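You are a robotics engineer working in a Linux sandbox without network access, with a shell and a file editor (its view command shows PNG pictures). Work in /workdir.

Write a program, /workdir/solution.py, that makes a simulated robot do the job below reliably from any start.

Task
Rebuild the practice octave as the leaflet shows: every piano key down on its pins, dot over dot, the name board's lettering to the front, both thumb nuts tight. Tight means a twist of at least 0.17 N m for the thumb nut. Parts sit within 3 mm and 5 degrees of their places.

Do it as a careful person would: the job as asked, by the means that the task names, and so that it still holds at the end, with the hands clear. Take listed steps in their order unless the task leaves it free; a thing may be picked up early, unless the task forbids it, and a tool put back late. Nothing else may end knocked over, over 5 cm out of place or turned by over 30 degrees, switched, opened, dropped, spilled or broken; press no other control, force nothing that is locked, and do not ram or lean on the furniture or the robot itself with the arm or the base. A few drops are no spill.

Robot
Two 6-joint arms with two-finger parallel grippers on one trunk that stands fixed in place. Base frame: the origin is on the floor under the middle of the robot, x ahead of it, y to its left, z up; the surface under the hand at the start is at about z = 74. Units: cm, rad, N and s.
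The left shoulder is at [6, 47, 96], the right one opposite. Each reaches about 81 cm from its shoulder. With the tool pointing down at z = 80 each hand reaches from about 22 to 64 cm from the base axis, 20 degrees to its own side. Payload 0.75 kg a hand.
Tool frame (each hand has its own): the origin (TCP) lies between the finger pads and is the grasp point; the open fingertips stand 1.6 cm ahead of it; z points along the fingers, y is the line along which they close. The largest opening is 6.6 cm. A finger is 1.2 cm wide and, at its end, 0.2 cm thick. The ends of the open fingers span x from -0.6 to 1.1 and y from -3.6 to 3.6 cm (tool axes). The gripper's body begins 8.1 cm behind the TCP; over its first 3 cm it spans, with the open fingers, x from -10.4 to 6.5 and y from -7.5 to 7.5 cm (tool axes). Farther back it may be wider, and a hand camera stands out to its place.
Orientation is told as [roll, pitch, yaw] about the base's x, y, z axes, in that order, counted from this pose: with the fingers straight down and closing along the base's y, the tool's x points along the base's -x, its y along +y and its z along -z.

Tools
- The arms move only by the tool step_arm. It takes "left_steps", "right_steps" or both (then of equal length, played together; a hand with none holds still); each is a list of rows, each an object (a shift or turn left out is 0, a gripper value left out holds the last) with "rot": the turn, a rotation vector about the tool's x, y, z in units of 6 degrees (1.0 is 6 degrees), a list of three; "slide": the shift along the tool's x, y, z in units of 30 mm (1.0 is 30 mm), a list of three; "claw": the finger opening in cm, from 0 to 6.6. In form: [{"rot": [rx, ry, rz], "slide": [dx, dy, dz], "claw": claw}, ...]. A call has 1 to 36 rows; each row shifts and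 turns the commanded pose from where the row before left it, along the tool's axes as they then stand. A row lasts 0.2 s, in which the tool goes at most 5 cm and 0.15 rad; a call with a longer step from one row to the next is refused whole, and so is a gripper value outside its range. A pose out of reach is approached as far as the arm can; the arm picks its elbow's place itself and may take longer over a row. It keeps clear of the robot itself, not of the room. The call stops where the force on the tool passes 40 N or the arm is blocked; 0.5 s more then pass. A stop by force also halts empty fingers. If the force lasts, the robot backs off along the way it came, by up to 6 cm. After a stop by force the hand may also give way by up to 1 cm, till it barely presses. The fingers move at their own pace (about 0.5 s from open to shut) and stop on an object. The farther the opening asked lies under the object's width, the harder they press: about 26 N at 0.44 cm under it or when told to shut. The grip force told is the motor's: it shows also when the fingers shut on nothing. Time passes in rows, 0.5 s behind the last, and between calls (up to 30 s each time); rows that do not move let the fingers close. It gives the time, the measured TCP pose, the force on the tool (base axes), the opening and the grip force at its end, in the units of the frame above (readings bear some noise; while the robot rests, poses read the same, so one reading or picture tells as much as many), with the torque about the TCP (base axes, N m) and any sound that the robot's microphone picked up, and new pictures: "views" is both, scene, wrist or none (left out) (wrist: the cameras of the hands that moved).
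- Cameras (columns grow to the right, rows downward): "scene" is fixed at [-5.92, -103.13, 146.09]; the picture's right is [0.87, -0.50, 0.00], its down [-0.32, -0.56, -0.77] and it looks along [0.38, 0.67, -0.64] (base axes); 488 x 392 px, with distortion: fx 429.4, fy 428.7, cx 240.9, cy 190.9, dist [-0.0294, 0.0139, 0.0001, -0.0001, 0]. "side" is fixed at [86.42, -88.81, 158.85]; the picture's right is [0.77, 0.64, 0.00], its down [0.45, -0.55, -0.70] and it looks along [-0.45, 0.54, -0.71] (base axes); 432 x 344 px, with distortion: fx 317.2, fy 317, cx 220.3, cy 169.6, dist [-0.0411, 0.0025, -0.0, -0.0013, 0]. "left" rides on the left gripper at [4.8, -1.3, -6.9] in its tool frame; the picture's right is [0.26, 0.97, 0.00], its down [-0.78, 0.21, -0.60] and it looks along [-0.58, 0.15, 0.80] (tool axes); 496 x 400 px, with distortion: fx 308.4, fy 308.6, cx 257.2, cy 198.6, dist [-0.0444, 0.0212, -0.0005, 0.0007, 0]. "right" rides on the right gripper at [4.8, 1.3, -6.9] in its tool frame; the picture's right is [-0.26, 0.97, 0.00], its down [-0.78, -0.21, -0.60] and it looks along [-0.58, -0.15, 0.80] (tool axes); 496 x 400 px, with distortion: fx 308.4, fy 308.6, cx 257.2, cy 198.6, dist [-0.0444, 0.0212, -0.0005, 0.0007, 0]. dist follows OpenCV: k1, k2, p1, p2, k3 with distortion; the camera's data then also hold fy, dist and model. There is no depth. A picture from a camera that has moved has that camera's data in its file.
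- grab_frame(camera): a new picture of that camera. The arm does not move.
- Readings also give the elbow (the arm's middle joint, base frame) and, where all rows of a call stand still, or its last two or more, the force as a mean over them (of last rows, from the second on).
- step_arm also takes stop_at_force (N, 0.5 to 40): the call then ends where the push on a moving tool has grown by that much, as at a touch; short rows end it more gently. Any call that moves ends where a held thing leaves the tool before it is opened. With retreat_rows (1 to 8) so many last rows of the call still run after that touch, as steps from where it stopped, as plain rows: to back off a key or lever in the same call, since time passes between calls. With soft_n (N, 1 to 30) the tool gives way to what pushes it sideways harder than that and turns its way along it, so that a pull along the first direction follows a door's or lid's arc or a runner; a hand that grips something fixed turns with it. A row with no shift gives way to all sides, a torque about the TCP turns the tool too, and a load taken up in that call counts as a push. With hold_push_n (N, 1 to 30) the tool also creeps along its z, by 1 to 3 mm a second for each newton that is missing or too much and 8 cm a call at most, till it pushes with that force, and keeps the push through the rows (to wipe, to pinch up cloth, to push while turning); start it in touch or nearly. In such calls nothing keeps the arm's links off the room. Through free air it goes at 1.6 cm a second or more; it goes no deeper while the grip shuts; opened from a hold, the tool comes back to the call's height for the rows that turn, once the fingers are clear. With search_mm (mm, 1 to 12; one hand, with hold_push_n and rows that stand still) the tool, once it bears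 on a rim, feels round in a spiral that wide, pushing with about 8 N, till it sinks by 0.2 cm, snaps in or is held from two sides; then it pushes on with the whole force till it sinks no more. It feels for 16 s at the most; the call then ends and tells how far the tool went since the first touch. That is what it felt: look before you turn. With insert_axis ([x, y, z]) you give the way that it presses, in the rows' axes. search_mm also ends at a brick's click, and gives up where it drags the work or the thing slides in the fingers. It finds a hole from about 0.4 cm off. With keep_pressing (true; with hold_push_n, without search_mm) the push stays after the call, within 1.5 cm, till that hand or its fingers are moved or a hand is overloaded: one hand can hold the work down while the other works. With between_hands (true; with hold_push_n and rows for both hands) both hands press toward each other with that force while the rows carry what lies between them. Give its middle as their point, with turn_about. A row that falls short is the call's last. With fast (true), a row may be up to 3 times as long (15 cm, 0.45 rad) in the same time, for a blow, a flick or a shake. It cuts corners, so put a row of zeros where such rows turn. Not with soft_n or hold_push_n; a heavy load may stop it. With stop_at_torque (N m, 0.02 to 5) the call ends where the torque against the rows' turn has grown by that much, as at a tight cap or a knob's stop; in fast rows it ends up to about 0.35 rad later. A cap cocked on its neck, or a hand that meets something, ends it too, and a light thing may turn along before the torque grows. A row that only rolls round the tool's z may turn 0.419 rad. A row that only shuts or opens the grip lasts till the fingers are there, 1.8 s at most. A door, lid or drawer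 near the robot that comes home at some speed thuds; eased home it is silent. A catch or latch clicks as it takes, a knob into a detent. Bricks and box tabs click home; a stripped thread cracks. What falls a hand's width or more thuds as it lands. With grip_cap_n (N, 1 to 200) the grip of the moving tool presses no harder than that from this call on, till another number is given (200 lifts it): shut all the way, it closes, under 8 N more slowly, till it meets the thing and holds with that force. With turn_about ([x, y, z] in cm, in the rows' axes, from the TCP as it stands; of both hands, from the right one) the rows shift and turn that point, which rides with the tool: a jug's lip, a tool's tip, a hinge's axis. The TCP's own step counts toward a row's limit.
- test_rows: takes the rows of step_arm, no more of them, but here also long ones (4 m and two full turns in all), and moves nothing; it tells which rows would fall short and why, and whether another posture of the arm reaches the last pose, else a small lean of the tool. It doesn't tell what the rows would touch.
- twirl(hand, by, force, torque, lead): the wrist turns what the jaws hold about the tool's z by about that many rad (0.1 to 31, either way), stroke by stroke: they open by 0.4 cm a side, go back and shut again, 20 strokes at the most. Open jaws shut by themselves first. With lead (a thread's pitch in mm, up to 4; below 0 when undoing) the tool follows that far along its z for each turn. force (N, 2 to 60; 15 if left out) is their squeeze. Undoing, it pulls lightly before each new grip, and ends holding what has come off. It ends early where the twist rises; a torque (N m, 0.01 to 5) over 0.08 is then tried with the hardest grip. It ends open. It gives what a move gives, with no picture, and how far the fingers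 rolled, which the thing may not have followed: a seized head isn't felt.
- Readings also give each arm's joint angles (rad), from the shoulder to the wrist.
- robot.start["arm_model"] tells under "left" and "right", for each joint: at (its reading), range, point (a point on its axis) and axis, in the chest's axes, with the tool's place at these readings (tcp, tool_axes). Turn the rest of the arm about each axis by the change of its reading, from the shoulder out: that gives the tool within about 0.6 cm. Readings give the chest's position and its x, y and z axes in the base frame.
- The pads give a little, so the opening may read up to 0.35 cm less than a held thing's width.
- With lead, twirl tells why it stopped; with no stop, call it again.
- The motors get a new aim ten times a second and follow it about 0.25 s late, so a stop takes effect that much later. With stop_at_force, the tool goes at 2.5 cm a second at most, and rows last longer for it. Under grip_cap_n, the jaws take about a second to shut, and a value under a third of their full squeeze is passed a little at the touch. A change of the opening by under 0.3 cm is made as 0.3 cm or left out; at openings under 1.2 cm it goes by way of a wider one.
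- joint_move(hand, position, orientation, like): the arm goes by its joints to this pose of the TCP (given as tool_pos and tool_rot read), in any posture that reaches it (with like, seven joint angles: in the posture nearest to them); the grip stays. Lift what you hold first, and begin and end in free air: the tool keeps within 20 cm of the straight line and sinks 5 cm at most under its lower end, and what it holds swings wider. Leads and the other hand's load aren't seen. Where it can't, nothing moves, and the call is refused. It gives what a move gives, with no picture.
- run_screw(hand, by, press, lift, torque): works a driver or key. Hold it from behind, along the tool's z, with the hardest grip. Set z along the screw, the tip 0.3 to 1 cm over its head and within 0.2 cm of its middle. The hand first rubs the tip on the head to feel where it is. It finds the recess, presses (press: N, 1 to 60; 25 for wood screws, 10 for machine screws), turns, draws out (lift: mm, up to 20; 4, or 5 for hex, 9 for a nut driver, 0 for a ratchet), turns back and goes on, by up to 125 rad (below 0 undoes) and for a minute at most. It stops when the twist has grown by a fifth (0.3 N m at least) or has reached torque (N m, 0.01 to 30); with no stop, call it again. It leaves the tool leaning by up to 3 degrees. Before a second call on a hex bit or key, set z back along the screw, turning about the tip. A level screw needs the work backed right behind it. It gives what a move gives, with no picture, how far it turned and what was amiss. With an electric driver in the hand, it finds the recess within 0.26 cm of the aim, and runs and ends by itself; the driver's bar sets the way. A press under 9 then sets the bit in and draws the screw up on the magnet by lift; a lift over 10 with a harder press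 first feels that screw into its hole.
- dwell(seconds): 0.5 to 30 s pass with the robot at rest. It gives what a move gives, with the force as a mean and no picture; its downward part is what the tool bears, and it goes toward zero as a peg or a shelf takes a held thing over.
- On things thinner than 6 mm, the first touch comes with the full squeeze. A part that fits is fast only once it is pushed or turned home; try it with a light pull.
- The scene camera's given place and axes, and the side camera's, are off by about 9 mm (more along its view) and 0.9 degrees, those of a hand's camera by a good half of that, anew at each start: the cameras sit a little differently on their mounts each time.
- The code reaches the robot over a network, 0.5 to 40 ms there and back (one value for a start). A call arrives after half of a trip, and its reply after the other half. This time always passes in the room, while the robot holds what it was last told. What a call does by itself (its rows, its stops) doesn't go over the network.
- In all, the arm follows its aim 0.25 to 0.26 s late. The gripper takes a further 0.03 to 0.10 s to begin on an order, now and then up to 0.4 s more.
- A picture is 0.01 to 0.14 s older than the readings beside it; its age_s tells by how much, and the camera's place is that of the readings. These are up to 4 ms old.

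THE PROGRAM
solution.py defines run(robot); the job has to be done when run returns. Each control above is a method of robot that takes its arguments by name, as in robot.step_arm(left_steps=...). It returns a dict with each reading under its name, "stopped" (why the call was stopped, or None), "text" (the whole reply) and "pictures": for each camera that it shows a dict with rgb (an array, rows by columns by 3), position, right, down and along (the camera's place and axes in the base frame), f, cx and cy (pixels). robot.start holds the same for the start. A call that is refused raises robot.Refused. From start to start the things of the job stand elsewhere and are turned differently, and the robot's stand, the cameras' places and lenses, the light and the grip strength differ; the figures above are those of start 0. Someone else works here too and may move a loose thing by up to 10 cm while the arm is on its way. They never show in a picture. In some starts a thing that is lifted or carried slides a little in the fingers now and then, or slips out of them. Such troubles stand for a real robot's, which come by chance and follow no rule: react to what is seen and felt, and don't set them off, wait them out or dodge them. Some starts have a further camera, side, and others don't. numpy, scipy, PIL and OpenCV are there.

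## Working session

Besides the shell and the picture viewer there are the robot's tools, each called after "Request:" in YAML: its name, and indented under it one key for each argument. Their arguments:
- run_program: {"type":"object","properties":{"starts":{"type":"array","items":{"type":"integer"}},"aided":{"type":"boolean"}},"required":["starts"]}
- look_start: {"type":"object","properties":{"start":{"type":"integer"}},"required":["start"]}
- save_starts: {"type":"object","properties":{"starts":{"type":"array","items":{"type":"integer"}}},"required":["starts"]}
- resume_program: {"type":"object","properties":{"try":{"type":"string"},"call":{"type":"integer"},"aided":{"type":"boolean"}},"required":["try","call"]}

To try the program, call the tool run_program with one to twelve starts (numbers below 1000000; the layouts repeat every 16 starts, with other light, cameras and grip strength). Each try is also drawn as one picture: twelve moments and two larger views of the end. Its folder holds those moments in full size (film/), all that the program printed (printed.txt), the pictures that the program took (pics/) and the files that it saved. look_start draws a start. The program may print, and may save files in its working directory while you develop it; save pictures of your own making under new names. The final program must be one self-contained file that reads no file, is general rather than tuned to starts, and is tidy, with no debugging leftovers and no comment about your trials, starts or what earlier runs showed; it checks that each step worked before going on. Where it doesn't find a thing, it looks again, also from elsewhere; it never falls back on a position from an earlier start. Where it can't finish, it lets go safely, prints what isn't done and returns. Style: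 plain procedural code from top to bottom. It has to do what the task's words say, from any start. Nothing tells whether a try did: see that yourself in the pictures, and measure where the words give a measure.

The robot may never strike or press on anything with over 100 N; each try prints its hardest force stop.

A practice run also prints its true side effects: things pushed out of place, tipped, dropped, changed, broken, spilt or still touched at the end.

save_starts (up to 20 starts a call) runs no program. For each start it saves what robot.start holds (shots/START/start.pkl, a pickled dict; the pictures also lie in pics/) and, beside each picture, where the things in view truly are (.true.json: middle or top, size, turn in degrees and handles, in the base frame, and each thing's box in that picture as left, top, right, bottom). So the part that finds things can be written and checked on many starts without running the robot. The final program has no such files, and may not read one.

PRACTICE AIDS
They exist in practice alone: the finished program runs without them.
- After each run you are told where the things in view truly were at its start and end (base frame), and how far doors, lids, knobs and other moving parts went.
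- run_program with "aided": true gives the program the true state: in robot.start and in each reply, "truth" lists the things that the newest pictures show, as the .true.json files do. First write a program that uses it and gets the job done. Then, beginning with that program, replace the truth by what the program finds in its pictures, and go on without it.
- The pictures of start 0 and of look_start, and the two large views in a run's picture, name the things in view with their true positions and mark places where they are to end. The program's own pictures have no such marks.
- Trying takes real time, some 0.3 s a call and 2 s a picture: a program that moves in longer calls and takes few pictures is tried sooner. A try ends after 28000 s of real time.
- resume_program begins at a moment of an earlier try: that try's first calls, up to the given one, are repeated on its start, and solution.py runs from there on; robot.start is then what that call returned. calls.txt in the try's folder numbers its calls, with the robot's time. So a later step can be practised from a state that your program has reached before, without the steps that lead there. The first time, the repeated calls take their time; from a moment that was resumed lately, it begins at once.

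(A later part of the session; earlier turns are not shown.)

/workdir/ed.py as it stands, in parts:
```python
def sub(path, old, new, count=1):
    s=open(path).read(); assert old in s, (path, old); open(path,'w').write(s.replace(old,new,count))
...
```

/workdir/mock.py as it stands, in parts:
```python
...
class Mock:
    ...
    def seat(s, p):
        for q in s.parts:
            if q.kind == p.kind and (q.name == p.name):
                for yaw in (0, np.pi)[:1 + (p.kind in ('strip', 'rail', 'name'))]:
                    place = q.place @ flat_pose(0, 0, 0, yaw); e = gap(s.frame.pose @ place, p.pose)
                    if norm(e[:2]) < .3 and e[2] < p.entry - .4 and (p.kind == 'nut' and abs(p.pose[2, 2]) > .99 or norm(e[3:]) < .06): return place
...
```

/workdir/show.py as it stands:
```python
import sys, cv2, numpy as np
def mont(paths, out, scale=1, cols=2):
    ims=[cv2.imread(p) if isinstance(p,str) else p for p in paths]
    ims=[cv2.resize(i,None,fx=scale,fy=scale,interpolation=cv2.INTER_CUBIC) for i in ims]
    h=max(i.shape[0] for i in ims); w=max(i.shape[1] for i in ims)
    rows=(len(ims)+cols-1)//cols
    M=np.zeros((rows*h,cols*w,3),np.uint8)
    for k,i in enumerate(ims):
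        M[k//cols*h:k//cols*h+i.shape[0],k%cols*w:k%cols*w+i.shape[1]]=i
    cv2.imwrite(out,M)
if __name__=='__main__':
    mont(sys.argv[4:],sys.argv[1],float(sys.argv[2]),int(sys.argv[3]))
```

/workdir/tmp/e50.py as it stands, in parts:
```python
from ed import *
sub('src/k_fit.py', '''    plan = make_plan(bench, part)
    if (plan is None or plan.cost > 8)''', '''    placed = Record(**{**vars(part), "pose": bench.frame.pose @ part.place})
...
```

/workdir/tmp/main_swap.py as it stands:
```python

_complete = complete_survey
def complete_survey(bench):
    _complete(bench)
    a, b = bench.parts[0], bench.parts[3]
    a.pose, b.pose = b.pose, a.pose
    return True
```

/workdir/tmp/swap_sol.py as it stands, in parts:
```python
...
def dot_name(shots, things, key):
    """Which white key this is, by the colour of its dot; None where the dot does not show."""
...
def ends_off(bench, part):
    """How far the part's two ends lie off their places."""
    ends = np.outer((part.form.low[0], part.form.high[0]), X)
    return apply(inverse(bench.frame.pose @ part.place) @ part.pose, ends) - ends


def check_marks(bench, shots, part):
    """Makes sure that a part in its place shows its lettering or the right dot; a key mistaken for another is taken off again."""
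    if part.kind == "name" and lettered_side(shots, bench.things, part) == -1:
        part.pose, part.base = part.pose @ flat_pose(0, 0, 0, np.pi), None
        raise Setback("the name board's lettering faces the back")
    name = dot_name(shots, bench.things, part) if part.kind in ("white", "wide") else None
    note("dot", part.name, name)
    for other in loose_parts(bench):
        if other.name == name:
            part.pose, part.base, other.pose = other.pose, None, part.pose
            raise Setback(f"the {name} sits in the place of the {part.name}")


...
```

```bash
cd /workdir && cat > tmp/e51.py <<'EOF'
from ed import *
sub('src/k_fit.py', '''    name = dot_name(shots, bench.things, part) if part.kind in ("white", "wide") else None
''', '''    seated = part.kind in ("white", "wide") and np.abs(ends_off(bench, part)).max() < 0.4
    name = dot_name(shots, bench.things, part) if seated else None
''')
sub('mock.py', "if q.kind == p.kind and (q.name == p.name):", "if q.kind == p.kind and q.tail == p.tail:")
EOF
python - < tmp/e51.py; ./build.sh tmp/main_swap.py && cp solution.py tmp/swap_sol.py && ./build.sh main.py; FILE=/workdir/tmp/swap_sol.py N=12 timeout 560 bash mk.sh "3 2001"; cat tmp/mem.txt | tail -8 | cut -c1-400
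```

```text
== 3 2001: Setback: the green key sits in the place of the red key.
   <mock 631> hit frame 3.83 -0.2
   <mock 633> hit frame 3.43 -0.23
   <mock 634> hit frame 2.47 -0.23
The octave is rebuilt and both thumb nuts are tight.
mock: placed 20 nuts [np.float64(0.0), np.float64(0.0)] calls 846 real 242
   <mock 838> hit frame 3.77 -0.22
   <mock 840> hit frame 3.41 -0.21
   <mock 841> hit frame 2.44 -0.21
The octave is rebuilt and both thumb nuts are tight.
mock: placed 20 nuts [np.float64(0.0), np.float64(0.0)] calls 1052 real 412
[('other', 337), ('make_maps', 321), ('search', 321), ('expected_paints', 321), ('travel', 318), ('refine', 318), ('has_room', 318), ('free_spots', 318), ('relay_plan', 318), ('holds', 313), ('meeting', 290), ('stencil', 268), ('frame_shift', 261), ('commonest_hue', 192)]
min [14, 220, 220, 247, 255, 255, 254, 256, 258, 268, 261, 262, 266, 266, 263, 271, 263, 265, 267, 272, 272, 293, 283, 292, 295]
max [220, 221, 308, 294, 310, 310, 318, 310, 313, 321, 305, 319, 320, 320, 320, 329, 315, 318, 321, 336, 312, 337, 337, 295, 295]
```

```bash
cd /workdir && cat endviews.py; python endviews.py 29 "[104,105,107,108,111,114,115,116,117,119]"; cat shim.py; cat rec.py
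```

```text
# last review views of runs: python endviews.py RUN "[starts]" [which]
import sys, glob, cv2, numpy as np
from show import mont
run=int(sys.argv[1]); ims=[]; which=eval(sys.argv[3]) if len(sys.argv)>3 else (-4,-1)
for s in eval(sys.argv[2]):
    fs=sorted((f for f in glob.glob(f'runs/{run:03d}_start{s}/pics/*.png') if 'left' in f or 'right' in f),key=lambda f:int(f.split('/')[-1].split('_')[0]))
    for k in which:
        im=cv2.rotate(cv2.imread(fs[k]),cv2.ROTATE_180); cv2.putText(im,str(s),(5,35),0,1.2,(0,255,255),2); ims.append(im)
mont(ims,'/workdir/tmp/a.png',float(sys.argv[4]) if len(sys.argv)>4 else .8,4)


import pickle as _pickle, traceback as _tb, time as _time, os as _os, sys as _sys
_sys.path.insert(0, '/workdir')
from rec import Record
np.set_printoptions(precision=3, suppress=True, linewidth=200)
_notes = open('notes.txt', 'w'); _L = None
def note(*a):
    print(f'[{_L.n} t={_L.t:.0f}]', *[round(float(x), 2) if isinstance(x, (float, np.floating)) else x for x in a], file=_notes, flush=True)
class _Log:
    def __init__(s, robot):
        s.r = robot; s.start = robot.start; s.Refused = robot.Refused; s.log = []; s.tag = ''; s.bench = None; s.n = 0; s.t = 0; s.looks = []; s.out = open('log.pk', 'wb')
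        _pickle.dump(robot.start, s.out)
    def __getattr__(s, name):
        f = getattr(s.r, name)
        def g(**k):
            t = _time.time(); r = f(**k); s.t = r.get('time_s', s.t); s.n += 1
            _pickle.dump(dict(n=s.n, name=name, args=k, r={**r, 'pictures': {}}, tag=s.tag, real=(t, _time.time())), s.out); s.out.flush()
            extra = [l for l in r['text'].split('\n') if not l.startswith(('left_', 'right_', 'chest', 'time_s', 'left joints', 'right joints', 'truth', 'stops so far'))]
            if extra: note('   !', *extra)
            return r
        return g
def _thing(t): return dict(pose=t.pose, grip=getattr(t, 'grip', None), held=t.holder.side if t.holder else None, fitted=t.base is not None, place=t.place)
def _keep(bench, shot, before, spreads):
    d = dict(vars(shot)); d['arm'] = {k: v for k, v in vars(shot.arm).items() if k != 'held'}; d.pop('fingers')
    p = dict(d['picture']); p['rgb'] = cv2.imencode('.jpg', p['rgb'], [cv2.IMWRITE_JPEG_QUALITY, 97, cv2.IMWRITE_JPEG_SAMPLING_FACTOR, cv2.IMWRITE_JPEG_SAMPLING_FACTOR_444])[1]; d['picture'] = p
    with open('looks.pk', 'ab') as f:
        _pickle.dump(dict(n=shot.n, shot=d, before=before, spreads={bench.things.index(t): v for t, v in spreads.items() if t in bench.things},
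                          things=[_thing(t) for t in bench.things], truth=bench.reply.get('truth')), f)
_refine, _snap, _pending = refine, snap, []
def _flush(bench):
    for shot, before in _pending: _keep(bench, shot, before, {})
    _pending.clear()
def snap(bench, arm):
    shot = _snap(bench, arm); shot.n = _L.n
    _pending.append((shot, [(t.pose, getattr(t, 'grip', None)) for t in bench.things]))
    return shot
_play = play
def play(bench, *a, **k):
    _flush(bench); _L.bench = bench
    return _play(bench, *a, **k)
def checkpoint(bench):
    state = dict(n=_L.n, things=[dict(fitted=t.base is not None, **{k: v for k, v in vars(t).items() if k not in ('form', 'holder', 'base', 'holds', 'solids') and k not in KINDS['nut']}) for t in bench.things],
                 arms=[{k: v for k, v in vars(a).items() if k not in ('held',)} for a in bench.arms], held=[bench.things.index(a.held) if a.held else None for a in bench.arms],
                 backdrop=bench.backdrop.astype(np.float16), worktop=getattr(bench, 'worktop', None), home=getattr(bench, 'home', None), upset=bench.upset)
    _pickle.dump(state, open(f'state_{_L.n}.pkl', 'wb')); note('checkpoint', __import__('resource').getrusage(0).ru_maxrss // 1024, 'MB')
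if RESUME:
    def set_up(robot):
        state = _pickle.load(open(RESUME, 'rb')); _L.n = state['n']
        bench = Record(robot=robot, arms=[Record(**a, held=None) for a in state['arms']], parts=make_parts(), frame=make_part("frame", "fixed", frame_solids()),
                       platform=make_platform(), backdrop=state['backdrop'].astype(float), worktop=state.get('worktop', np.ones(state['backdrop'].shape, np.uint8)), doubt=None, least_match=0.15, upset=state.get('upset', False))
        bench.things = [bench.frame, bench.platform, *bench.parts]
        for t, d in zip(bench.things, state['things']):
            d.pop('place'); t.base = bench.frame if d.pop('fitted') else None
            vars(t).update(d); t.done = d.get('done', t.base is not None)
        bench.home = state.get('home', bench.frame.pose)
        for a, n in zip(bench.arms, state['held']):
            if n is not None: a.held = bench.things[n]; a.held.holder = a
        read_arms(bench, robot.start)
        return bench
    survey = complete_survey = lambda bench: True
    _near = bring_frame_near
    bring_frame_near = lambda bench: any(p.base for p in bench.parts) or _near(bench)
_run = run
def run(robot):
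    global _L
    _L = _Log(robot)
    try: _run(_L)
    except Exception: _tb.print_exc(); note(_tb.format_exc())
    if _pending: _flush(_L.bench)
    note('cpu', _time.process_time())
class Record:
    def __init__(self, **fields):
        self.__dict__.update(fields)
```

View /workdir/tmp/a.png

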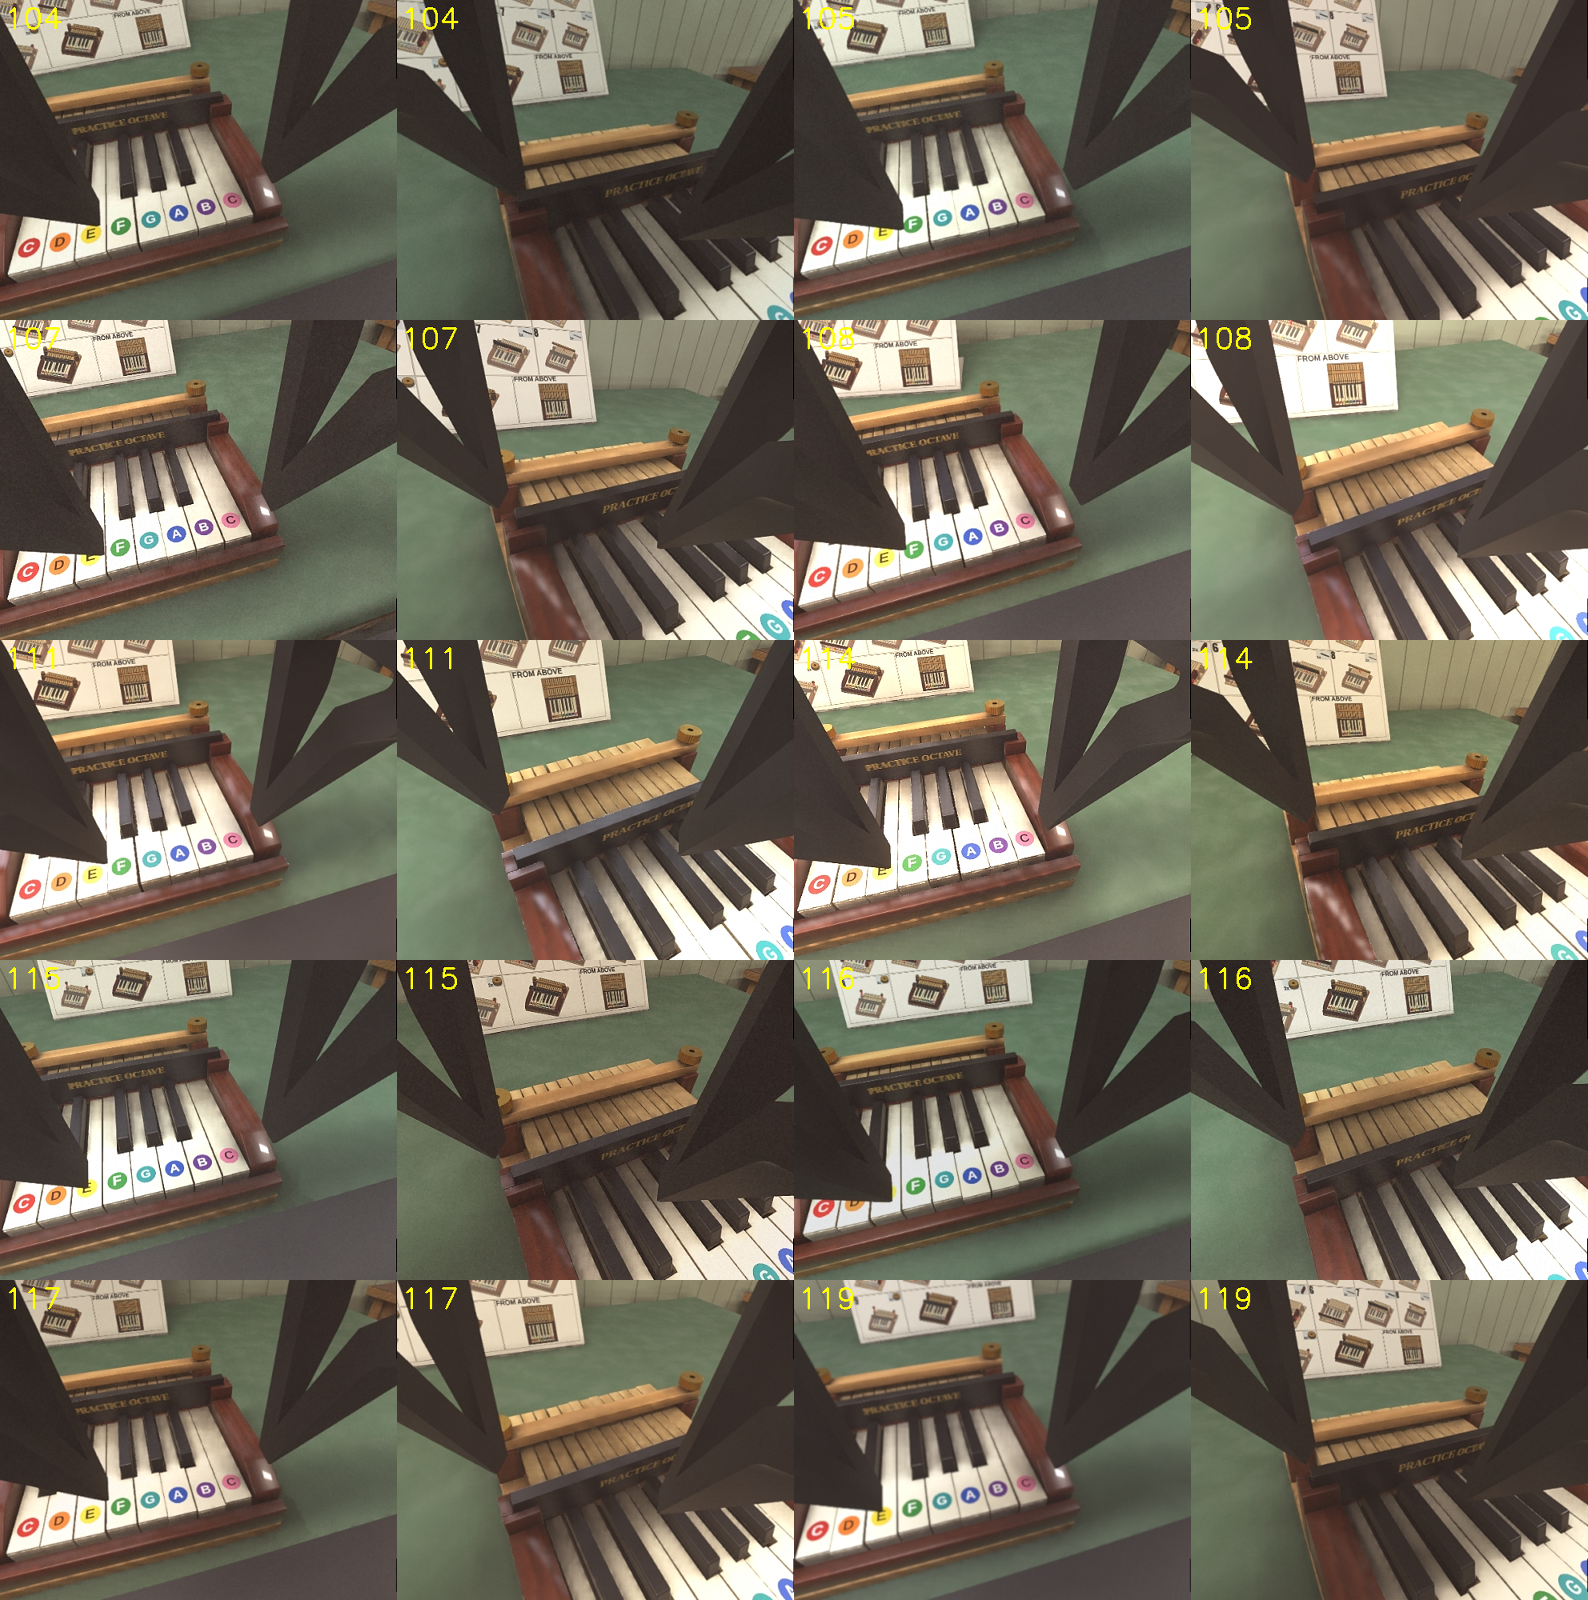

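Request:
run_program:
  starts: [120,121,122,123,124,125,126,127,128,130]

```text
start 120: the program ran to its end; ended at 1863 s after 898 calls; force stops 0; side effects: none; picture: runs/030_start120/film.png
truly, at the start (base frame, cm): red dot piano key middle [40.0, -36.8, 74.9], turned -91.0 degrees; orange dot piano key middle [39.3, 16.1, 74.9], turned -88.0 degrees; yellow dot piano key middle [39.0, -47.5, 74.9], turned -91.0 degrees; green dot piano key middle [34.9, 3.0, 74.9], turned -92.0 degrees; teal dot piano key middle [35.7, 27.3, 74.9], turned -89.0 degrees; blue dot piano key middle [34.7, -61.7, 74.9], turned -105.0 degrees; purple dot piano key middle [38.0, 11.8, 74.9], turned -90.0 degrees; pink dot piano key middle [42.2, -42.0, 74.9], turned -87.0 degrees; black piano key middle [36.9, 21.8, 75.5], turned -88.0 degrees; black piano key middle [39.0, 7.4, 75.5], turned -87.0 degrees; black piano key middle [37.2, -32.1, 75.5], turned -94.0 degrees; black piano key middle [36.1, -52.3, 75.5], turned -85.0 degrees; black piano key middle [41.0, 34.4, 75.5], turned -77.0 degrees; cheek block middle [63.1, -5.9, 76.2], turned -109.0 degrees; cheek block middle [63.6, -28.3, 76.2], turned 30.0 degrees; front strip middle [54.7, 15.3, 75.1], turned -91.0 degrees
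truly, at the end (base frame, cm): red dot piano key middle [38.2, -8.7, 77.8], turned -91.0 degrees; orange dot piano key middle [38.2, -11.0, 77.8], turned -91.0 degrees; yellow dot piano key middle [38.1, -13.4, 77.8], turned -91.0 degrees; green dot piano key middle [38.2, -15.7, 77.8], turned -91.0 degrees; teal dot piano key middle [38.2, -18.1, 77.8], turned -91.0 degrees; blue dot piano key middle [38.0, -20.5, 77.8], turned -91.0 degrees; purple dot piano key middle [38.0, -22.8, 77.8], turned -91.0 degrees; pink dot piano key middle [38.0, -25.1, 77.8], turned -91.0 degrees; black piano key middle [40.4, -12.5, 78.4], turned -91.0 degrees; black piano key middle [40.5, -16.6, 78.4], turned -91.0 degrees; black piano key middle [40.4, -19.3, 78.4], turned -91.0 degrees; black piano key middle [40.3, -22.0, 78.4], turned -90.0 degrees; black piano key middle [40.5, -9.7, 78.4], turned -91.0 degrees; cheek block middle [31.2, -6.1, 77.9], turned -91.0 degrees; cheek block middle [31.0, -27.6, 77.9], turned -91.0 degrees; front strip middle [24.3, -16.8, 76.8], turned -91.0 degrees
Setback: the orange key slipped out of the hand.
Setback: the cheek block slipped out of the hand.
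Setback: the name board slipped out of the hand.
The octave is rebuilt and both thumb nuts are tight.

start 121: the program ran to its end; ended at 1914 s after 935 calls; force stops 0; side effects: none; picture: runs/030_start121/film.png
truly, at the start (base frame, cm): red dot piano key middle [34.1, -35.3, 74.9], turned -90.0 degrees; orange dot piano key middle [35.2, 16.5, 74.9], turned -90.0 degrees; yellow dot piano key middle [38.0, -47.0, 74.9], turned -90.0 degrees; green dot piano key middle [41.9, 0.2, 74.9], turned -88.0 degrees; teal dot piano key middle [39.5, 27.8, 74.9], turned -94.0 degrees; blue dot piano key middle [35.1, -56.1, 74.9], turned -88.0 degrees; purple dot piano key middle [36.2, 10.4, 74.9], turned -90.0 degrees; pink dot piano key middle [39.7, -42.4, 74.9], turned -89.0 degrees; black piano key middle [39.4, 21.9, 75.5], turned -82.0 degrees; black piano key middle [36.5, 6.5, 75.5], turned -91.0 degrees; black piano key middle [37.9, -31.2, 75.5], turned -86.0 degrees; black piano key middle [41.8, -51.8, 75.5], turned -91.0 degrees; black piano key middle [35.4, 32.7, 75.5], turned -86.0 degrees; cheek block middle [64.0, -4.7, 76.2], turned 157.0 degrees; cheek block middle [61.7, -25.0, 76.2], turned -66.0 degrees; front strip middle [56.5, 19.2, 75.1], turned -90.0 degrees
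truly, at the end (base frame, cm): red dot piano key middle [37.1, -7.8, 77.8], turned -91.0 degrees; orange dot piano key middle [37.2, -10.1, 77.8], turned -90.0 degrees; yellow dot piano key middle [37.2, -12.5, 77.8], turned -90.0 degrees; green dot piano key middle [37.3, -14.8, 77.8], turned -90.0 degrees; teal dot piano key middle [37.2, -17.2, 77.8], turned -90.0 degrees; blue dot piano key middle [37.2, -19.5, 77.8], turned -90.0 degrees; purple dot piano key middle [37.1, -21.9, 77.8], turned -90.0 degrees; pink dot piano key middle [37.1, -24.2, 77.8], turned -91.0 degrees; black piano key middle [39.5, -11.6, 78.4], turned -91.0 degrees; black piano key middle [39.5, -15.7, 78.4], turned -90.0 degrees; black piano key middle [39.5, -18.4, 78.4], turned -90.0 degrees; black piano key middle [39.4, -21.1, 78.4], turned -91.0 degrees; black piano key middle [39.5, -8.7, 78.4], turned -91.0 degrees; cheek block middle [30.2, -5.2, 77.9], turned -90.0 degrees; cheek block middle [30.1, -26.7, 77.9], turned -90.0 degrees; front strip middle [23.4, -16.0, 76.8], turned -90.0 degrees
Setback: the teal key is not where it was.
The octave is rebuilt and both thumb nuts are tight.

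start 122: the program ran to its end; ended at 1776 s after 861 calls; force stops 0; side effects: none; picture: runs/030_start122/film.png
truly, at the start (base frame, cm): red dot piano key middle [34.1, -35.5, 74.9], turned -92.0 degrees; orange dot piano key middle [38.3, 17.6, 74.9], turned -88.0 degrees; yellow dot piano key middle [36.5, -45.8, 74.9], turned -90.0 degrees; green dot piano key middle [35.8, 0.8, 74.9], turned -89.0 degrees; teal dot piano key middle [38.5, 27.3, 74.9], turned -91.0 degrees; blue dot piano key middle [34.2, -61.0, 74.9], turned -91.0 degrees; purple dot piano key middle [34.6, 12.1, 74.9], turned -89.0 degrees; pink dot piano key middle [36.1, -41.5, 74.9], turned -89.0 degrees; black piano key middle [41.0, 22.1, 75.5], turned -92.0 degrees; black piano key middle [34.9, 6.8, 75.5], turned -81.0 degrees; black piano key middle [31.8, -31.1, 75.5], turned -90.0 degrees; black piano key middle [32.8, -53.9, 75.5], turned -79.0 degrees; black piano key middle [47.2, 35.7, 75.5], turned -104.0 degrees; cheek block middle [69.1, 8.9, 76.2], turned 56.0 degrees; cheek block middle [60.5, -7.5, 76.2], turned 39.0 degrees; front strip middle [55.0, 17.5, 75.1], turned -95.0 degrees
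truly, at the end (base frame, cm): red dot piano key middle [38.2, -8.5, 77.8], turned -90.0 degrees; orange dot piano key middle [38.2, -10.8, 77.8], turned -90.0 degrees; yellow dot piano key middle [38.2, -13.1, 77.8], turned -90.0 degrees; green dot piano key middle [38.3, -15.5, 77.8], turned -90.0 degrees; teal dot piano key middle [38.3, -17.8, 77.8], turned -90.0 degrees; blue dot piano key middle [38.2, -20.2, 77.8], turned -90.0 degrees; purple dot piano key middle [38.2, -22.5, 77.8], turned -90.0 degrees; pink dot piano key middle [38.1, -24.9, 77.8], turned -90.0 degrees; black piano key middle [40.5, -12.2, 78.4], turned -90.0 degrees; black piano key middle [40.5, -16.3, 78.4], turned -90.0 degrees; black piano key middle [40.5, -19.0, 78.4], turned -91.0 degrees; black piano key middle [40.5, -21.7, 78.4], turned -90.0 degrees; black piano key middle [40.6, -9.4, 78.4], turned -90.0 degrees; cheek block middle [31.2, -5.9, 77.9], turned -90.0 degrees; cheek block middle [31.1, -27.4, 77.9], turned -90.0 degrees; front strip middle [24.4, -16.5, 76.8], turned -90.0 degrees
Setback: the purple key is not where it was.
The octave is rebuilt and both thumb nuts are tight.

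start 123: the program ran to its end; ended at 1702 s after 804 calls; force stops 0; side effects: none; picture: runs/030_start123/film.png
truly, at the start (base frame, cm): red dot piano key middle [39.0, -41.7, 74.9], turned -89.0 degrees; orange dot piano key middle [37.8, 13.5, 74.9], turned -92.0 degrees; yellow dot piano key middle [36.2, -52.4, 74.9], turned -94.0 degrees; green dot piano key middle [38.5, -3.2, 74.9], turned -96.0 degrees; teal dot piano key middle [42.7, 21.4, 74.9], turned 87.0 degrees; blue dot piano key middle [36.3, -64.4, 74.9], turned -96.0 degrees; purple dot piano key middle [35.3, 6.7, 74.9], turned -90.0 degrees; pink dot piano key middle [39.3, -46.1, 74.9], turned -91.0 degrees; black piano key middle [39.4, 17.2, 75.5], turned -90.0 degrees; black piano key middle [37.4, 3.1, 75.5], turned -90.0 degrees; black piano key middle [49.2, -36.2, 75.5], turned -92.0 degrees; black piano key middle [33.4, -58.3, 75.5], turned -97.0 degrees; black piano key middle [38.0, 27.8, 75.5], turned -90.0 degrees; cheek block middle [58.3, -8.3, 76.2], turned -171.0 degrees; cheek block middle [62.4, -30.8, 76.2], turned -100.0 degrees; front strip middle [42.3, 33.9, 75.1], turned -174.0 degrees
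truly, at the end (base frame, cm): red dot piano key middle [39.6, -12.0, 77.8], turned -91.0 degrees; orange dot piano key middle [39.5, -14.4, 77.8], turned -91.0 degrees; yellow dot piano key middle [39.5, -16.7, 77.8], turned -91.0 degrees; green dot piano key middle [39.5, -19.1, 77.8], turned -91.0 degrees; teal dot piano key middle [39.4, -21.4, 77.8], turned -91.0 degrees; blue dot piano key middle [39.3, -23.8, 77.8], turned -91.0 degrees; purple dot piano key middle [39.2, -26.1, 77.8], turned -91.0 degrees; pink dot piano key middle [39.2, -28.5, 77.8], turned -91.0 degrees; black piano key middle [41.8, -15.9, 78.4], turned -91.0 degrees; black piano key middle [41.7, -20.0, 78.4], turned -92.0 degrees; black piano key middle [41.6, -22.6, 78.4], turned -91.0 degrees; black piano key middle [41.6, -25.3, 78.4], turned -92.0 degrees; black piano key middle [41.9, -13.0, 78.4], turned -91.0 degrees; cheek block middle [32.6, -9.4, 77.9], turned -91.0 degrees; cheek block middle [32.1, -30.9, 77.9], turned -92.0 degrees; front strip middle [25.6, -19.9, 76.8], turned -91.0 degrees
Setback: the teal key is not where it was.
The octave is rebuilt and both thumb nuts are tight.

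start 124: the program ran to its end; ended at 1749 s after 872 calls; force stops 0; side effects: none; picture: runs/030_start124/film.png
truly, at the start (base frame, cm): red dot piano key middle [34.2, -26.9, 74.9], turned -90.0 degrees; orange dot piano key middle [31.0, 27.0, 74.9], turned -95.0 degrees; yellow dot piano key middle [32.6, -37.9, 74.9], turned -86.0 degrees; green dot piano key middle [33.9, 11.5, 74.9], turned -94.0 degrees; teal dot piano key middle [31.0, 38.5, 74.9], turned -87.0 degrees; blue dot piano key middle [32.8, -48.1, 74.9], turned -87.0 degrees; purple dot piano key middle [34.2, 22.0, 74.9], turned -90.0 degrees; pink dot piano key middle [34.3, -32.0, 74.9], turned -89.0 degrees; black piano key middle [38.1, 33.3, 75.5], turned -88.0 degrees; black piano key middle [33.6, 17.0, 75.5], turned -84.0 degrees; black piano key middle [42.9, -20.2, 75.5], turned -89.0 degrees; black piano key middle [34.4, -42.8, 75.5], turned -94.0 degrees; black piano key middle [39.0, 48.3, 75.5], turned 102.0 degrees; cheek block middle [55.3, -1.1, 76.2], turned 4.0 degrees; cheek block middle [73.5, -37.4, 76.2], turned 72.0 degrees; front strip middle [50.7, 13.6, 75.1], turned 91.0 degrees
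truly, at the end (base frame, cm): red dot piano key middle [35.3, 3.5, 77.8], turned -89.0 degrees; orange dot piano key middle [35.3, 1.1, 77.8], turned -89.0 degrees; yellow dot piano key middle [35.4, -1.2, 77.8], turned -89.0 degrees; green dot piano key middle [35.6, -3.5, 77.8], turned -89.0 degrees; teal dot piano key middle [35.6, -5.9, 77.8], turned -89.0 degrees; blue dot piano key middle [35.6, -8.2, 77.8], turned -89.0 degrees; purple dot piano key middle [35.5, -10.6, 77.8], turned -89.0 degrees; pink dot piano key middle [35.8, -13.0, 77.8], turned -89.0 degrees; black piano key middle [37.6, -0.2, 78.4], turned -89.0 degrees; black piano key middle [37.8, -4.3, 78.4], turned -89.0 degrees; black piano key middle [37.8, -7.1, 78.4], turned -89.0 degrees; black piano key middle [37.9, -9.7, 78.4], turned -89.0 degrees; black piano key middle [37.7, 2.6, 78.4], turned -89.0 degrees; cheek block middle [28.2, 5.8, 77.9], turned -89.0 degrees; cheek block middle [28.7, -15.6, 77.9], turned -89.0 degrees; front strip middle [21.7, -5.1, 76.8], turned 91.0 degrees
Setback: the grip missed the thumb nut.
The octave is rebuilt and both thumb nuts are tight.

start 125: the program ran to its end; ended at 2189 s after 1052 calls; force stops 0; side effects: none; picture: runs/030_start125/film.png
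truly, at the start (base frame, cm): red dot piano key middle [39.8, -26.6, 74.9], turned -92.0 degrees; orange dot piano key middle [40.3, 27.4, 74.9], turned -89.0 degrees; yellow dot piano key middle [42.7, -37.4, 74.9], turned -89.0 degrees; green dot piano key middle [40.4, 11.3, 74.9], turned -89.0 degrees; teal dot piano key middle [39.8, 37.4, 74.9], turned -86.0 degrees; blue dot piano key middle [48.1, -50.0, 74.9], turned -92.0 degrees; purple dot piano key middle [43.8, 21.6, 74.9], turned -87.0 degrees; pink dot piano key middle [41.3, -32.1, 74.9], turned -95.0 degrees; black piano key middle [45.1, 31.6, 75.5], turned -91.0 degrees; black piano key middle [46.6, 16.9, 75.5], turned -90.0 degrees; black piano key middle [51.3, -20.7, 75.5], turned -94.0 degrees; black piano key middle [41.9, -43.4, 75.5], turned 82.0 degrees; black piano key middle [44.5, 44.1, 75.5], turned -103.0 degrees; cheek block middle [71.0, 15.1, 76.2], turned -166.0 degrees; cheek block middle [68.3, -6.9, 76.2], turned -65.0 degrees; front strip middle [60.7, 22.4, 75.1], turned -89.0 degrees
truly, at the end (base frame, cm): red dot piano key middle [41.3, 5.1, 77.8], turned -90.0 degrees; orange dot piano key middle [41.4, 2.8, 77.8], turned -90.0 degrees; yellow dot piano key middle [41.4, 0.4, 77.8], turned -90.0 degrees; green dot piano key middle [41.5, -1.9, 77.8], turned -90.0 degrees; teal dot piano key middle [41.6, -4.3, 77.8], turned -90.0 degrees; blue dot piano key middle [41.5, -6.6, 77.8], turned -90.0 degrees; purple dot piano key middle [41.5, -8.9, 77.8], turned -89.0 degrees; pink dot piano key middle [41.6, -11.3, 77.8], turned -90.0 degrees; black piano key middle [43.8, 1.4, 78.4], turned -90.0 degrees; black piano key middle [43.7, -2.8, 78.4], turned -90.0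 degrees; black piano key middle [43.8, -5.5, 78.4], turned -90.0 degrees; black piano key middle [43.8, -8.1, 78.4], turned -90.0 degrees; black piano key middle [43.8, 4.2, 78.4], turned -89.0 degrees; cheek block middle [34.4, 7.6, 77.9], turned -90.0 degrees; cheek block middle [34.6, -13.9, 77.9], turned -90.0 degrees; front strip middle [27.7, -3.2, 76.8], turned -90.0 degrees
Setback: the green key is not where it was.
Setback: the purple key slipped out of the hand.
Setback: the purple key slipped out of the hand.
Setback: the black key slipped out of the hand.
Setback: the black key slipped out of the hand.
Setback: the name board slipped out of the hand.
The octave is rebuilt and both thumb nuts are tight.

start 126: the program ran to its end; ended at 1762 s after 834 calls; force stops 0; side effects: none; picture: runs/030_start126/film.png
truly, at the start (base frame, cm): red dot piano key middle [38.5, -35.9, 74.9], turned -91.0 degrees; orange dot piano key middle [42.2, 17.5, 74.9], turned -90.0 degrees; yellow dot piano key middle [39.1, -47.6, 74.9], turned -86.0 degrees; green dot piano key middle [34.3, 1.1, 74.9], turned -88.0 degrees; teal dot piano key middle [40.2, 27.3, 74.9], turned -97.0 degrees; blue dot piano key middle [39.7, -59.6, 74.9], turned -74.0 degrees; purple dot piano key middle [42.0, 12.0, 74.9], turned 91.0 degrees; pink dot piano key middle [39.9, -41.7, 74.9], turned -85.0 degrees; black piano key middle [39.8, 21.7, 75.5], turned -92.0 degrees; black piano key middle [38.3, 7.5, 75.5], turned -93.0 degrees; black piano key middle [34.3, -29.3, 75.5], turned -90.0 degrees; black piano key middle [38.7, -52.2, 75.5], turned -88.0 degrees; black piano key middle [46.1, 37.3, 75.5], turned 99.0 degrees; cheek block middle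 [62.4, -4.8, 76.2], turned 98.0 degrees; cheek block middle [78.6, -42.4, 76.2], turned 169.0 degrees; front strip middle [68.6, 12.4, 75.1], turned -89.0 degrees
truly, at the end (base frame, cm): red dot piano key middle [36.3, -6.9, 77.8], turned -91.0 degrees; orange dot piano key middle [36.3, -9.2, 77.8], turned -90.0 degrees; yellow dot piano key middle [36.2, -11.6, 77.8], turned -90.0 degrees; green dot piano key middle [36.3, -13.9, 77.8], turned -90.0 degrees; teal dot piano key middle [36.3, -16.3, 77.8], turned -90.0 degrees; blue dot piano key middle [36.2, -18.6, 77.8], turned -90.0 degrees; purple dot piano key middle [36.2, -21.0, 77.8], turned -91.0 degrees; pink dot piano key middle [36.1, -23.4, 77.8], turned -91.0 degrees; black piano key middle [38.5, -10.7, 78.4], turned -91.0 degrees; black piano key middle [38.6, -14.8, 78.4], turned -91.0 degrees; black piano key middle [38.6, -17.5, 78.4], turned -91.0 degrees; black piano key middle [38.5, -20.2, 78.4], turned -91.0 degrees; black piano key middle [38.6, -7.8, 78.4], turned -90.0 degrees; cheek block middle [29.3, -4.3, 77.9], turned -90.0 degrees; cheek block middle [29.1, -25.9, 77.9], turned -90.0 degrees; front strip middle [22.5, -15.1, 76.8], turned -90.0 degrees
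The octave is rebuilt and both thumb nuts are tight.

start 127: the program ran to its end; ended at 1823 s after 867 calls; force stops 0; side effects: none; picture: runs/030_start127/film.png
truly, at the start (base frame, cm): red dot piano key middle [33.8, -37.2, 74.9], turned -90.0 degrees; orange dot piano key middle [34.0, 15.8, 74.9], turned -89.0 degrees; yellow dot piano key middle [32.9, -46.2, 74.9], turned -94.0 degrees; green dot piano key middle [29.8, 2.5, 74.9], turned -94.0 degrees; teal dot piano key middle [33.0, 27.5, 74.9], turned -90.0 degrees; blue dot piano key middle [31.6, -58.4, 74.9], turned -90.0 degrees; purple dot piano key middle [31.7, 10.1, 74.9], turned -90.0 degrees; pink dot piano key middle [32.4, -41.3, 74.9], turned -89.0 degrees; black piano key middle [35.5, 22.2, 75.5], turned 89.0 degrees; black piano key middle [34.4, 6.8, 75.5], turned -90.0 degrees; black piano key middle [42.1, -30.6, 75.5], turned -92.0 degrees; black piano key middle [29.7, -52.5, 75.5], turned -88.0 degrees; black piano key middle [31.0, 36.0, 75.5], turned -62.0 degrees; cheek block middle [58.2, -24.7, 76.2], turned -5.0 degrees; cheek block middle [63.4, -37.4, 76.2], turned 177.0 degrees; front strip middle [56.6, 11.0, 75.1], turned -82.0 degrees
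truly, at the end (base frame, cm): red dot piano key middle [36.6, -8.0, 77.8], turned -90.0 degrees; orange dot piano key middle [36.6, -10.4, 77.8], turned -90.0 degrees; yellow dot piano key middle [36.7, -12.8, 77.8], turned -90.0 degrees; green dot piano key middle [36.8, -15.1, 77.8], turned -90.0 degrees; teal dot piano key middle [36.8, -17.4, 77.8], turned -90.0 degrees; blue dot piano key middle [36.7, -19.8, 77.8], turned -90.0 degrees; purple dot piano key middle [36.8, -22.2, 77.8], turned -90.0 degrees; pink dot piano key middle [36.8, -24.5, 77.8], turned -90.0 degrees; black piano key middle [39.0, -11.8, 78.4], turned -90.0 degrees; black piano key middle [39.1, -15.9, 78.4], turned -90.0 degrees; black piano key middle [39.1, -18.6, 78.4], turned -90.0 degrees; black piano key middle [39.0, -21.3, 78.4], turned -90.0 degrees; black piano key middle [38.9, -9.0, 78.4], turned -90.0 degrees; cheek block middle [29.6, -5.6, 77.9], turned -90.0 degrees; cheek block middle [29.7, -27.0, 77.9], turned -90.0 degrees; front strip middle [22.9, -16.3, 76.8], turned -90.0 degrees
Setback: the purple key slipped out of the hand.
Setback: the rail slipped out of the hand.
The octave is rebuilt and both thumb nuts are tight.

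start 128: the program ran to its end; ended at 1907 s after 893 calls; force stops 0; side effects: none; picture: runs/030_start128/film.png
truly, at the start (base frame, cm): red dot piano key middle [34.3, -47.0, 74.9], turned -85.0 degrees; orange dot piano key middle [37.2, 6.7, 74.9], turned -91.0 degrees; yellow dot piano key middle [32.8, -57.8, 74.9], turned -92.0 degrees; green dot piano key middle [33.0, -7.0, 74.9], turned -89.0 degrees; teal dot piano key middle [33.5, 16.4, 74.9], turned -92.0 degrees; blue dot piano key middle [33.9, -71.8, 74.9], turned -61.0 degrees; purple dot piano key middle [29.0, 0.6, 74.9], turned -91.0 degrees; pink dot piano key middle [34.5, -52.1, 74.9], turned -90.0 degrees; black piano key middle [36.6, 11.0, 75.5], turned -90.0 degrees; black piano key middle [34.3, -3.2, 75.5], turned -90.0 degrees; black piano key middle [34.1, -39.8, 75.5], turned -89.0 degrees; black piano key middle [36.0, -62.2, 75.5], turned -90.0 degrees; black piano key middle [34.1, 22.9, 75.5], turned -80.0 degrees; cheek block middle [54.9, -34.6, 76.2], turned 14.0 degrees; cheek block middle [62.0, -51.5, 76.2], turned 170.0 degrees; front strip middle [58.0, -2.3, 75.1], turned -88.0 degrees
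truly, at the end (base frame, cm): red dot piano key middle [35.8, -17.1, 77.8], turned -91.0 degrees; orange dot piano key middle [35.8, -19.4, 77.8], turned -91.0 degrees; yellow dot piano key middle [35.8, -21.7, 77.8], turned -91.0 degrees; green dot piano key middle [35.9, -24.1, 77.8], turned -90.0 degrees; teal dot piano key middle [35.9, -26.4, 77.8], turned -91.0 degrees; blue dot piano key middle [35.7, -28.8, 77.8], turned -91.0 degrees; purple dot piano key middle [35.6, -31.1, 77.8], turned -91.0 degrees; pink dot piano key middle [35.7, -33.5, 77.8], turned -91.0 degrees; black piano key middle [38.1, -20.8, 78.4], turned -90.0 degrees; black piano key middle [38.2, -25.0, 78.4], turned -91.0 degrees; black piano key middle [38.0, -27.6, 78.4], turned -91.0 degrees; black piano key middle [38.0, -30.3, 78.4], turned -91.0 degrees; black piano key middle [38.1, -18.1, 78.4], turned -91.0 degrees; cheek block middle [28.9, -14.5, 77.9], turned -91.0 degrees; cheek block middle [28.6, -35.9, 77.9], turned -91.0 degrees; front strip middle [22.0, -25.0, 76.8], turned -91.0 degrees
Setback: the orange key slipped out of the hand.
Setback: the black key slipped out of the hand.
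Setback: the black key is not where the other hand should hold it.
The octave is rebuilt and both thumb nuts are tight.

start 130: the program ran to its end; ended at 1751 s after 838 calls; force stops 0; side effects: none; picture: runs/030_start130/film.png
truly, at the start (base frame, cm): red dot piano key middle [34.1, -37.5, 74.9], turned -93.0 degrees; orange dot piano key middle [36.7, 17.9, 74.9], turned -93.0 degrees; yellow dot piano key middle [43.2, -46.2, 74.9], turned -89.0 degrees; green dot piano key middle [38.0, 1.5, 74.9], turned -84.0 degrees; teal dot piano key middle [39.2, 26.7, 74.9], turned -87.0 degrees; blue dot piano key middle [38.0, -57.5, 74.9], turned -90.0 degrees; purple dot piano key middle [37.4, 11.8, 74.9], turned -91.0 degrees; pink dot piano key middle [35.9, -42.0, 74.9], turned -91.0 degrees; black piano key middle [37.3, 21.9, 75.5], turned -90.0 degrees; black piano key middle [39.4, 6.8, 75.5], turned -90.0 degrees; black piano key middle [36.5, -33.3, 75.5], turned -90.0 degrees; black piano key middle [32.3, -51.0, 75.5], turned -90.0 degrees; black piano key middle [32.9, 34.9, 75.5], turned -94.0 degrees; cheek block middle [61.7, -20.7, 76.2], turned -158.0 degrees; cheek block middle [60.3, -4.4, 76.2], turned 35.0 degrees; front strip middle [68.1, 25.9, 75.1], turned 69.0 degrees
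truly, at the end (base frame, cm): red dot piano key middle [37.8, -7.9, 77.8], turned -91.0 degrees; orange dot piano key middle [37.8, -10.2, 77.8], turned -91.0 degrees; yellow dot piano key middle [37.8, -12.6, 77.8], turned -91.0 degrees; green dot piano key middle [37.8, -14.9, 77.8], turned -91.0 degrees; teal dot piano key middle [37.8, -17.3, 77.8], turned -91.0 degrees; blue dot piano key middle [37.7, -19.6, 77.8], turned -91.0 degrees; purple dot piano key middle [37.5, -22.0, 77.8], turned -91.0 degrees; pink dot piano key middle [37.6, -24.3, 77.8], turned -91.0 degrees; black piano key middle [40.1, -11.6, 78.4], turned -90.0 degrees; black piano key middle [40.0, -15.8, 78.4], turned -91.0 degrees; black piano key middle [40.0, -18.5, 78.4], turned -91.0 degrees; black piano key middle [39.9, -21.2, 78.4], turned -91.0 degrees; black piano key middle [40.2, -8.8, 78.4], turned -91.0 degrees; cheek block middle [30.5, -26.7, 77.9], turned -91.0 degrees; cheek block middle [30.9, -5.2, 77.9], turned -91.0 degrees; front strip middle [24.0, -15.9, 76.8], turned 89.0 degrees
Setback: the teal key is not where it was.
The octave is rebuilt and both thumb nuts are tight.
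```

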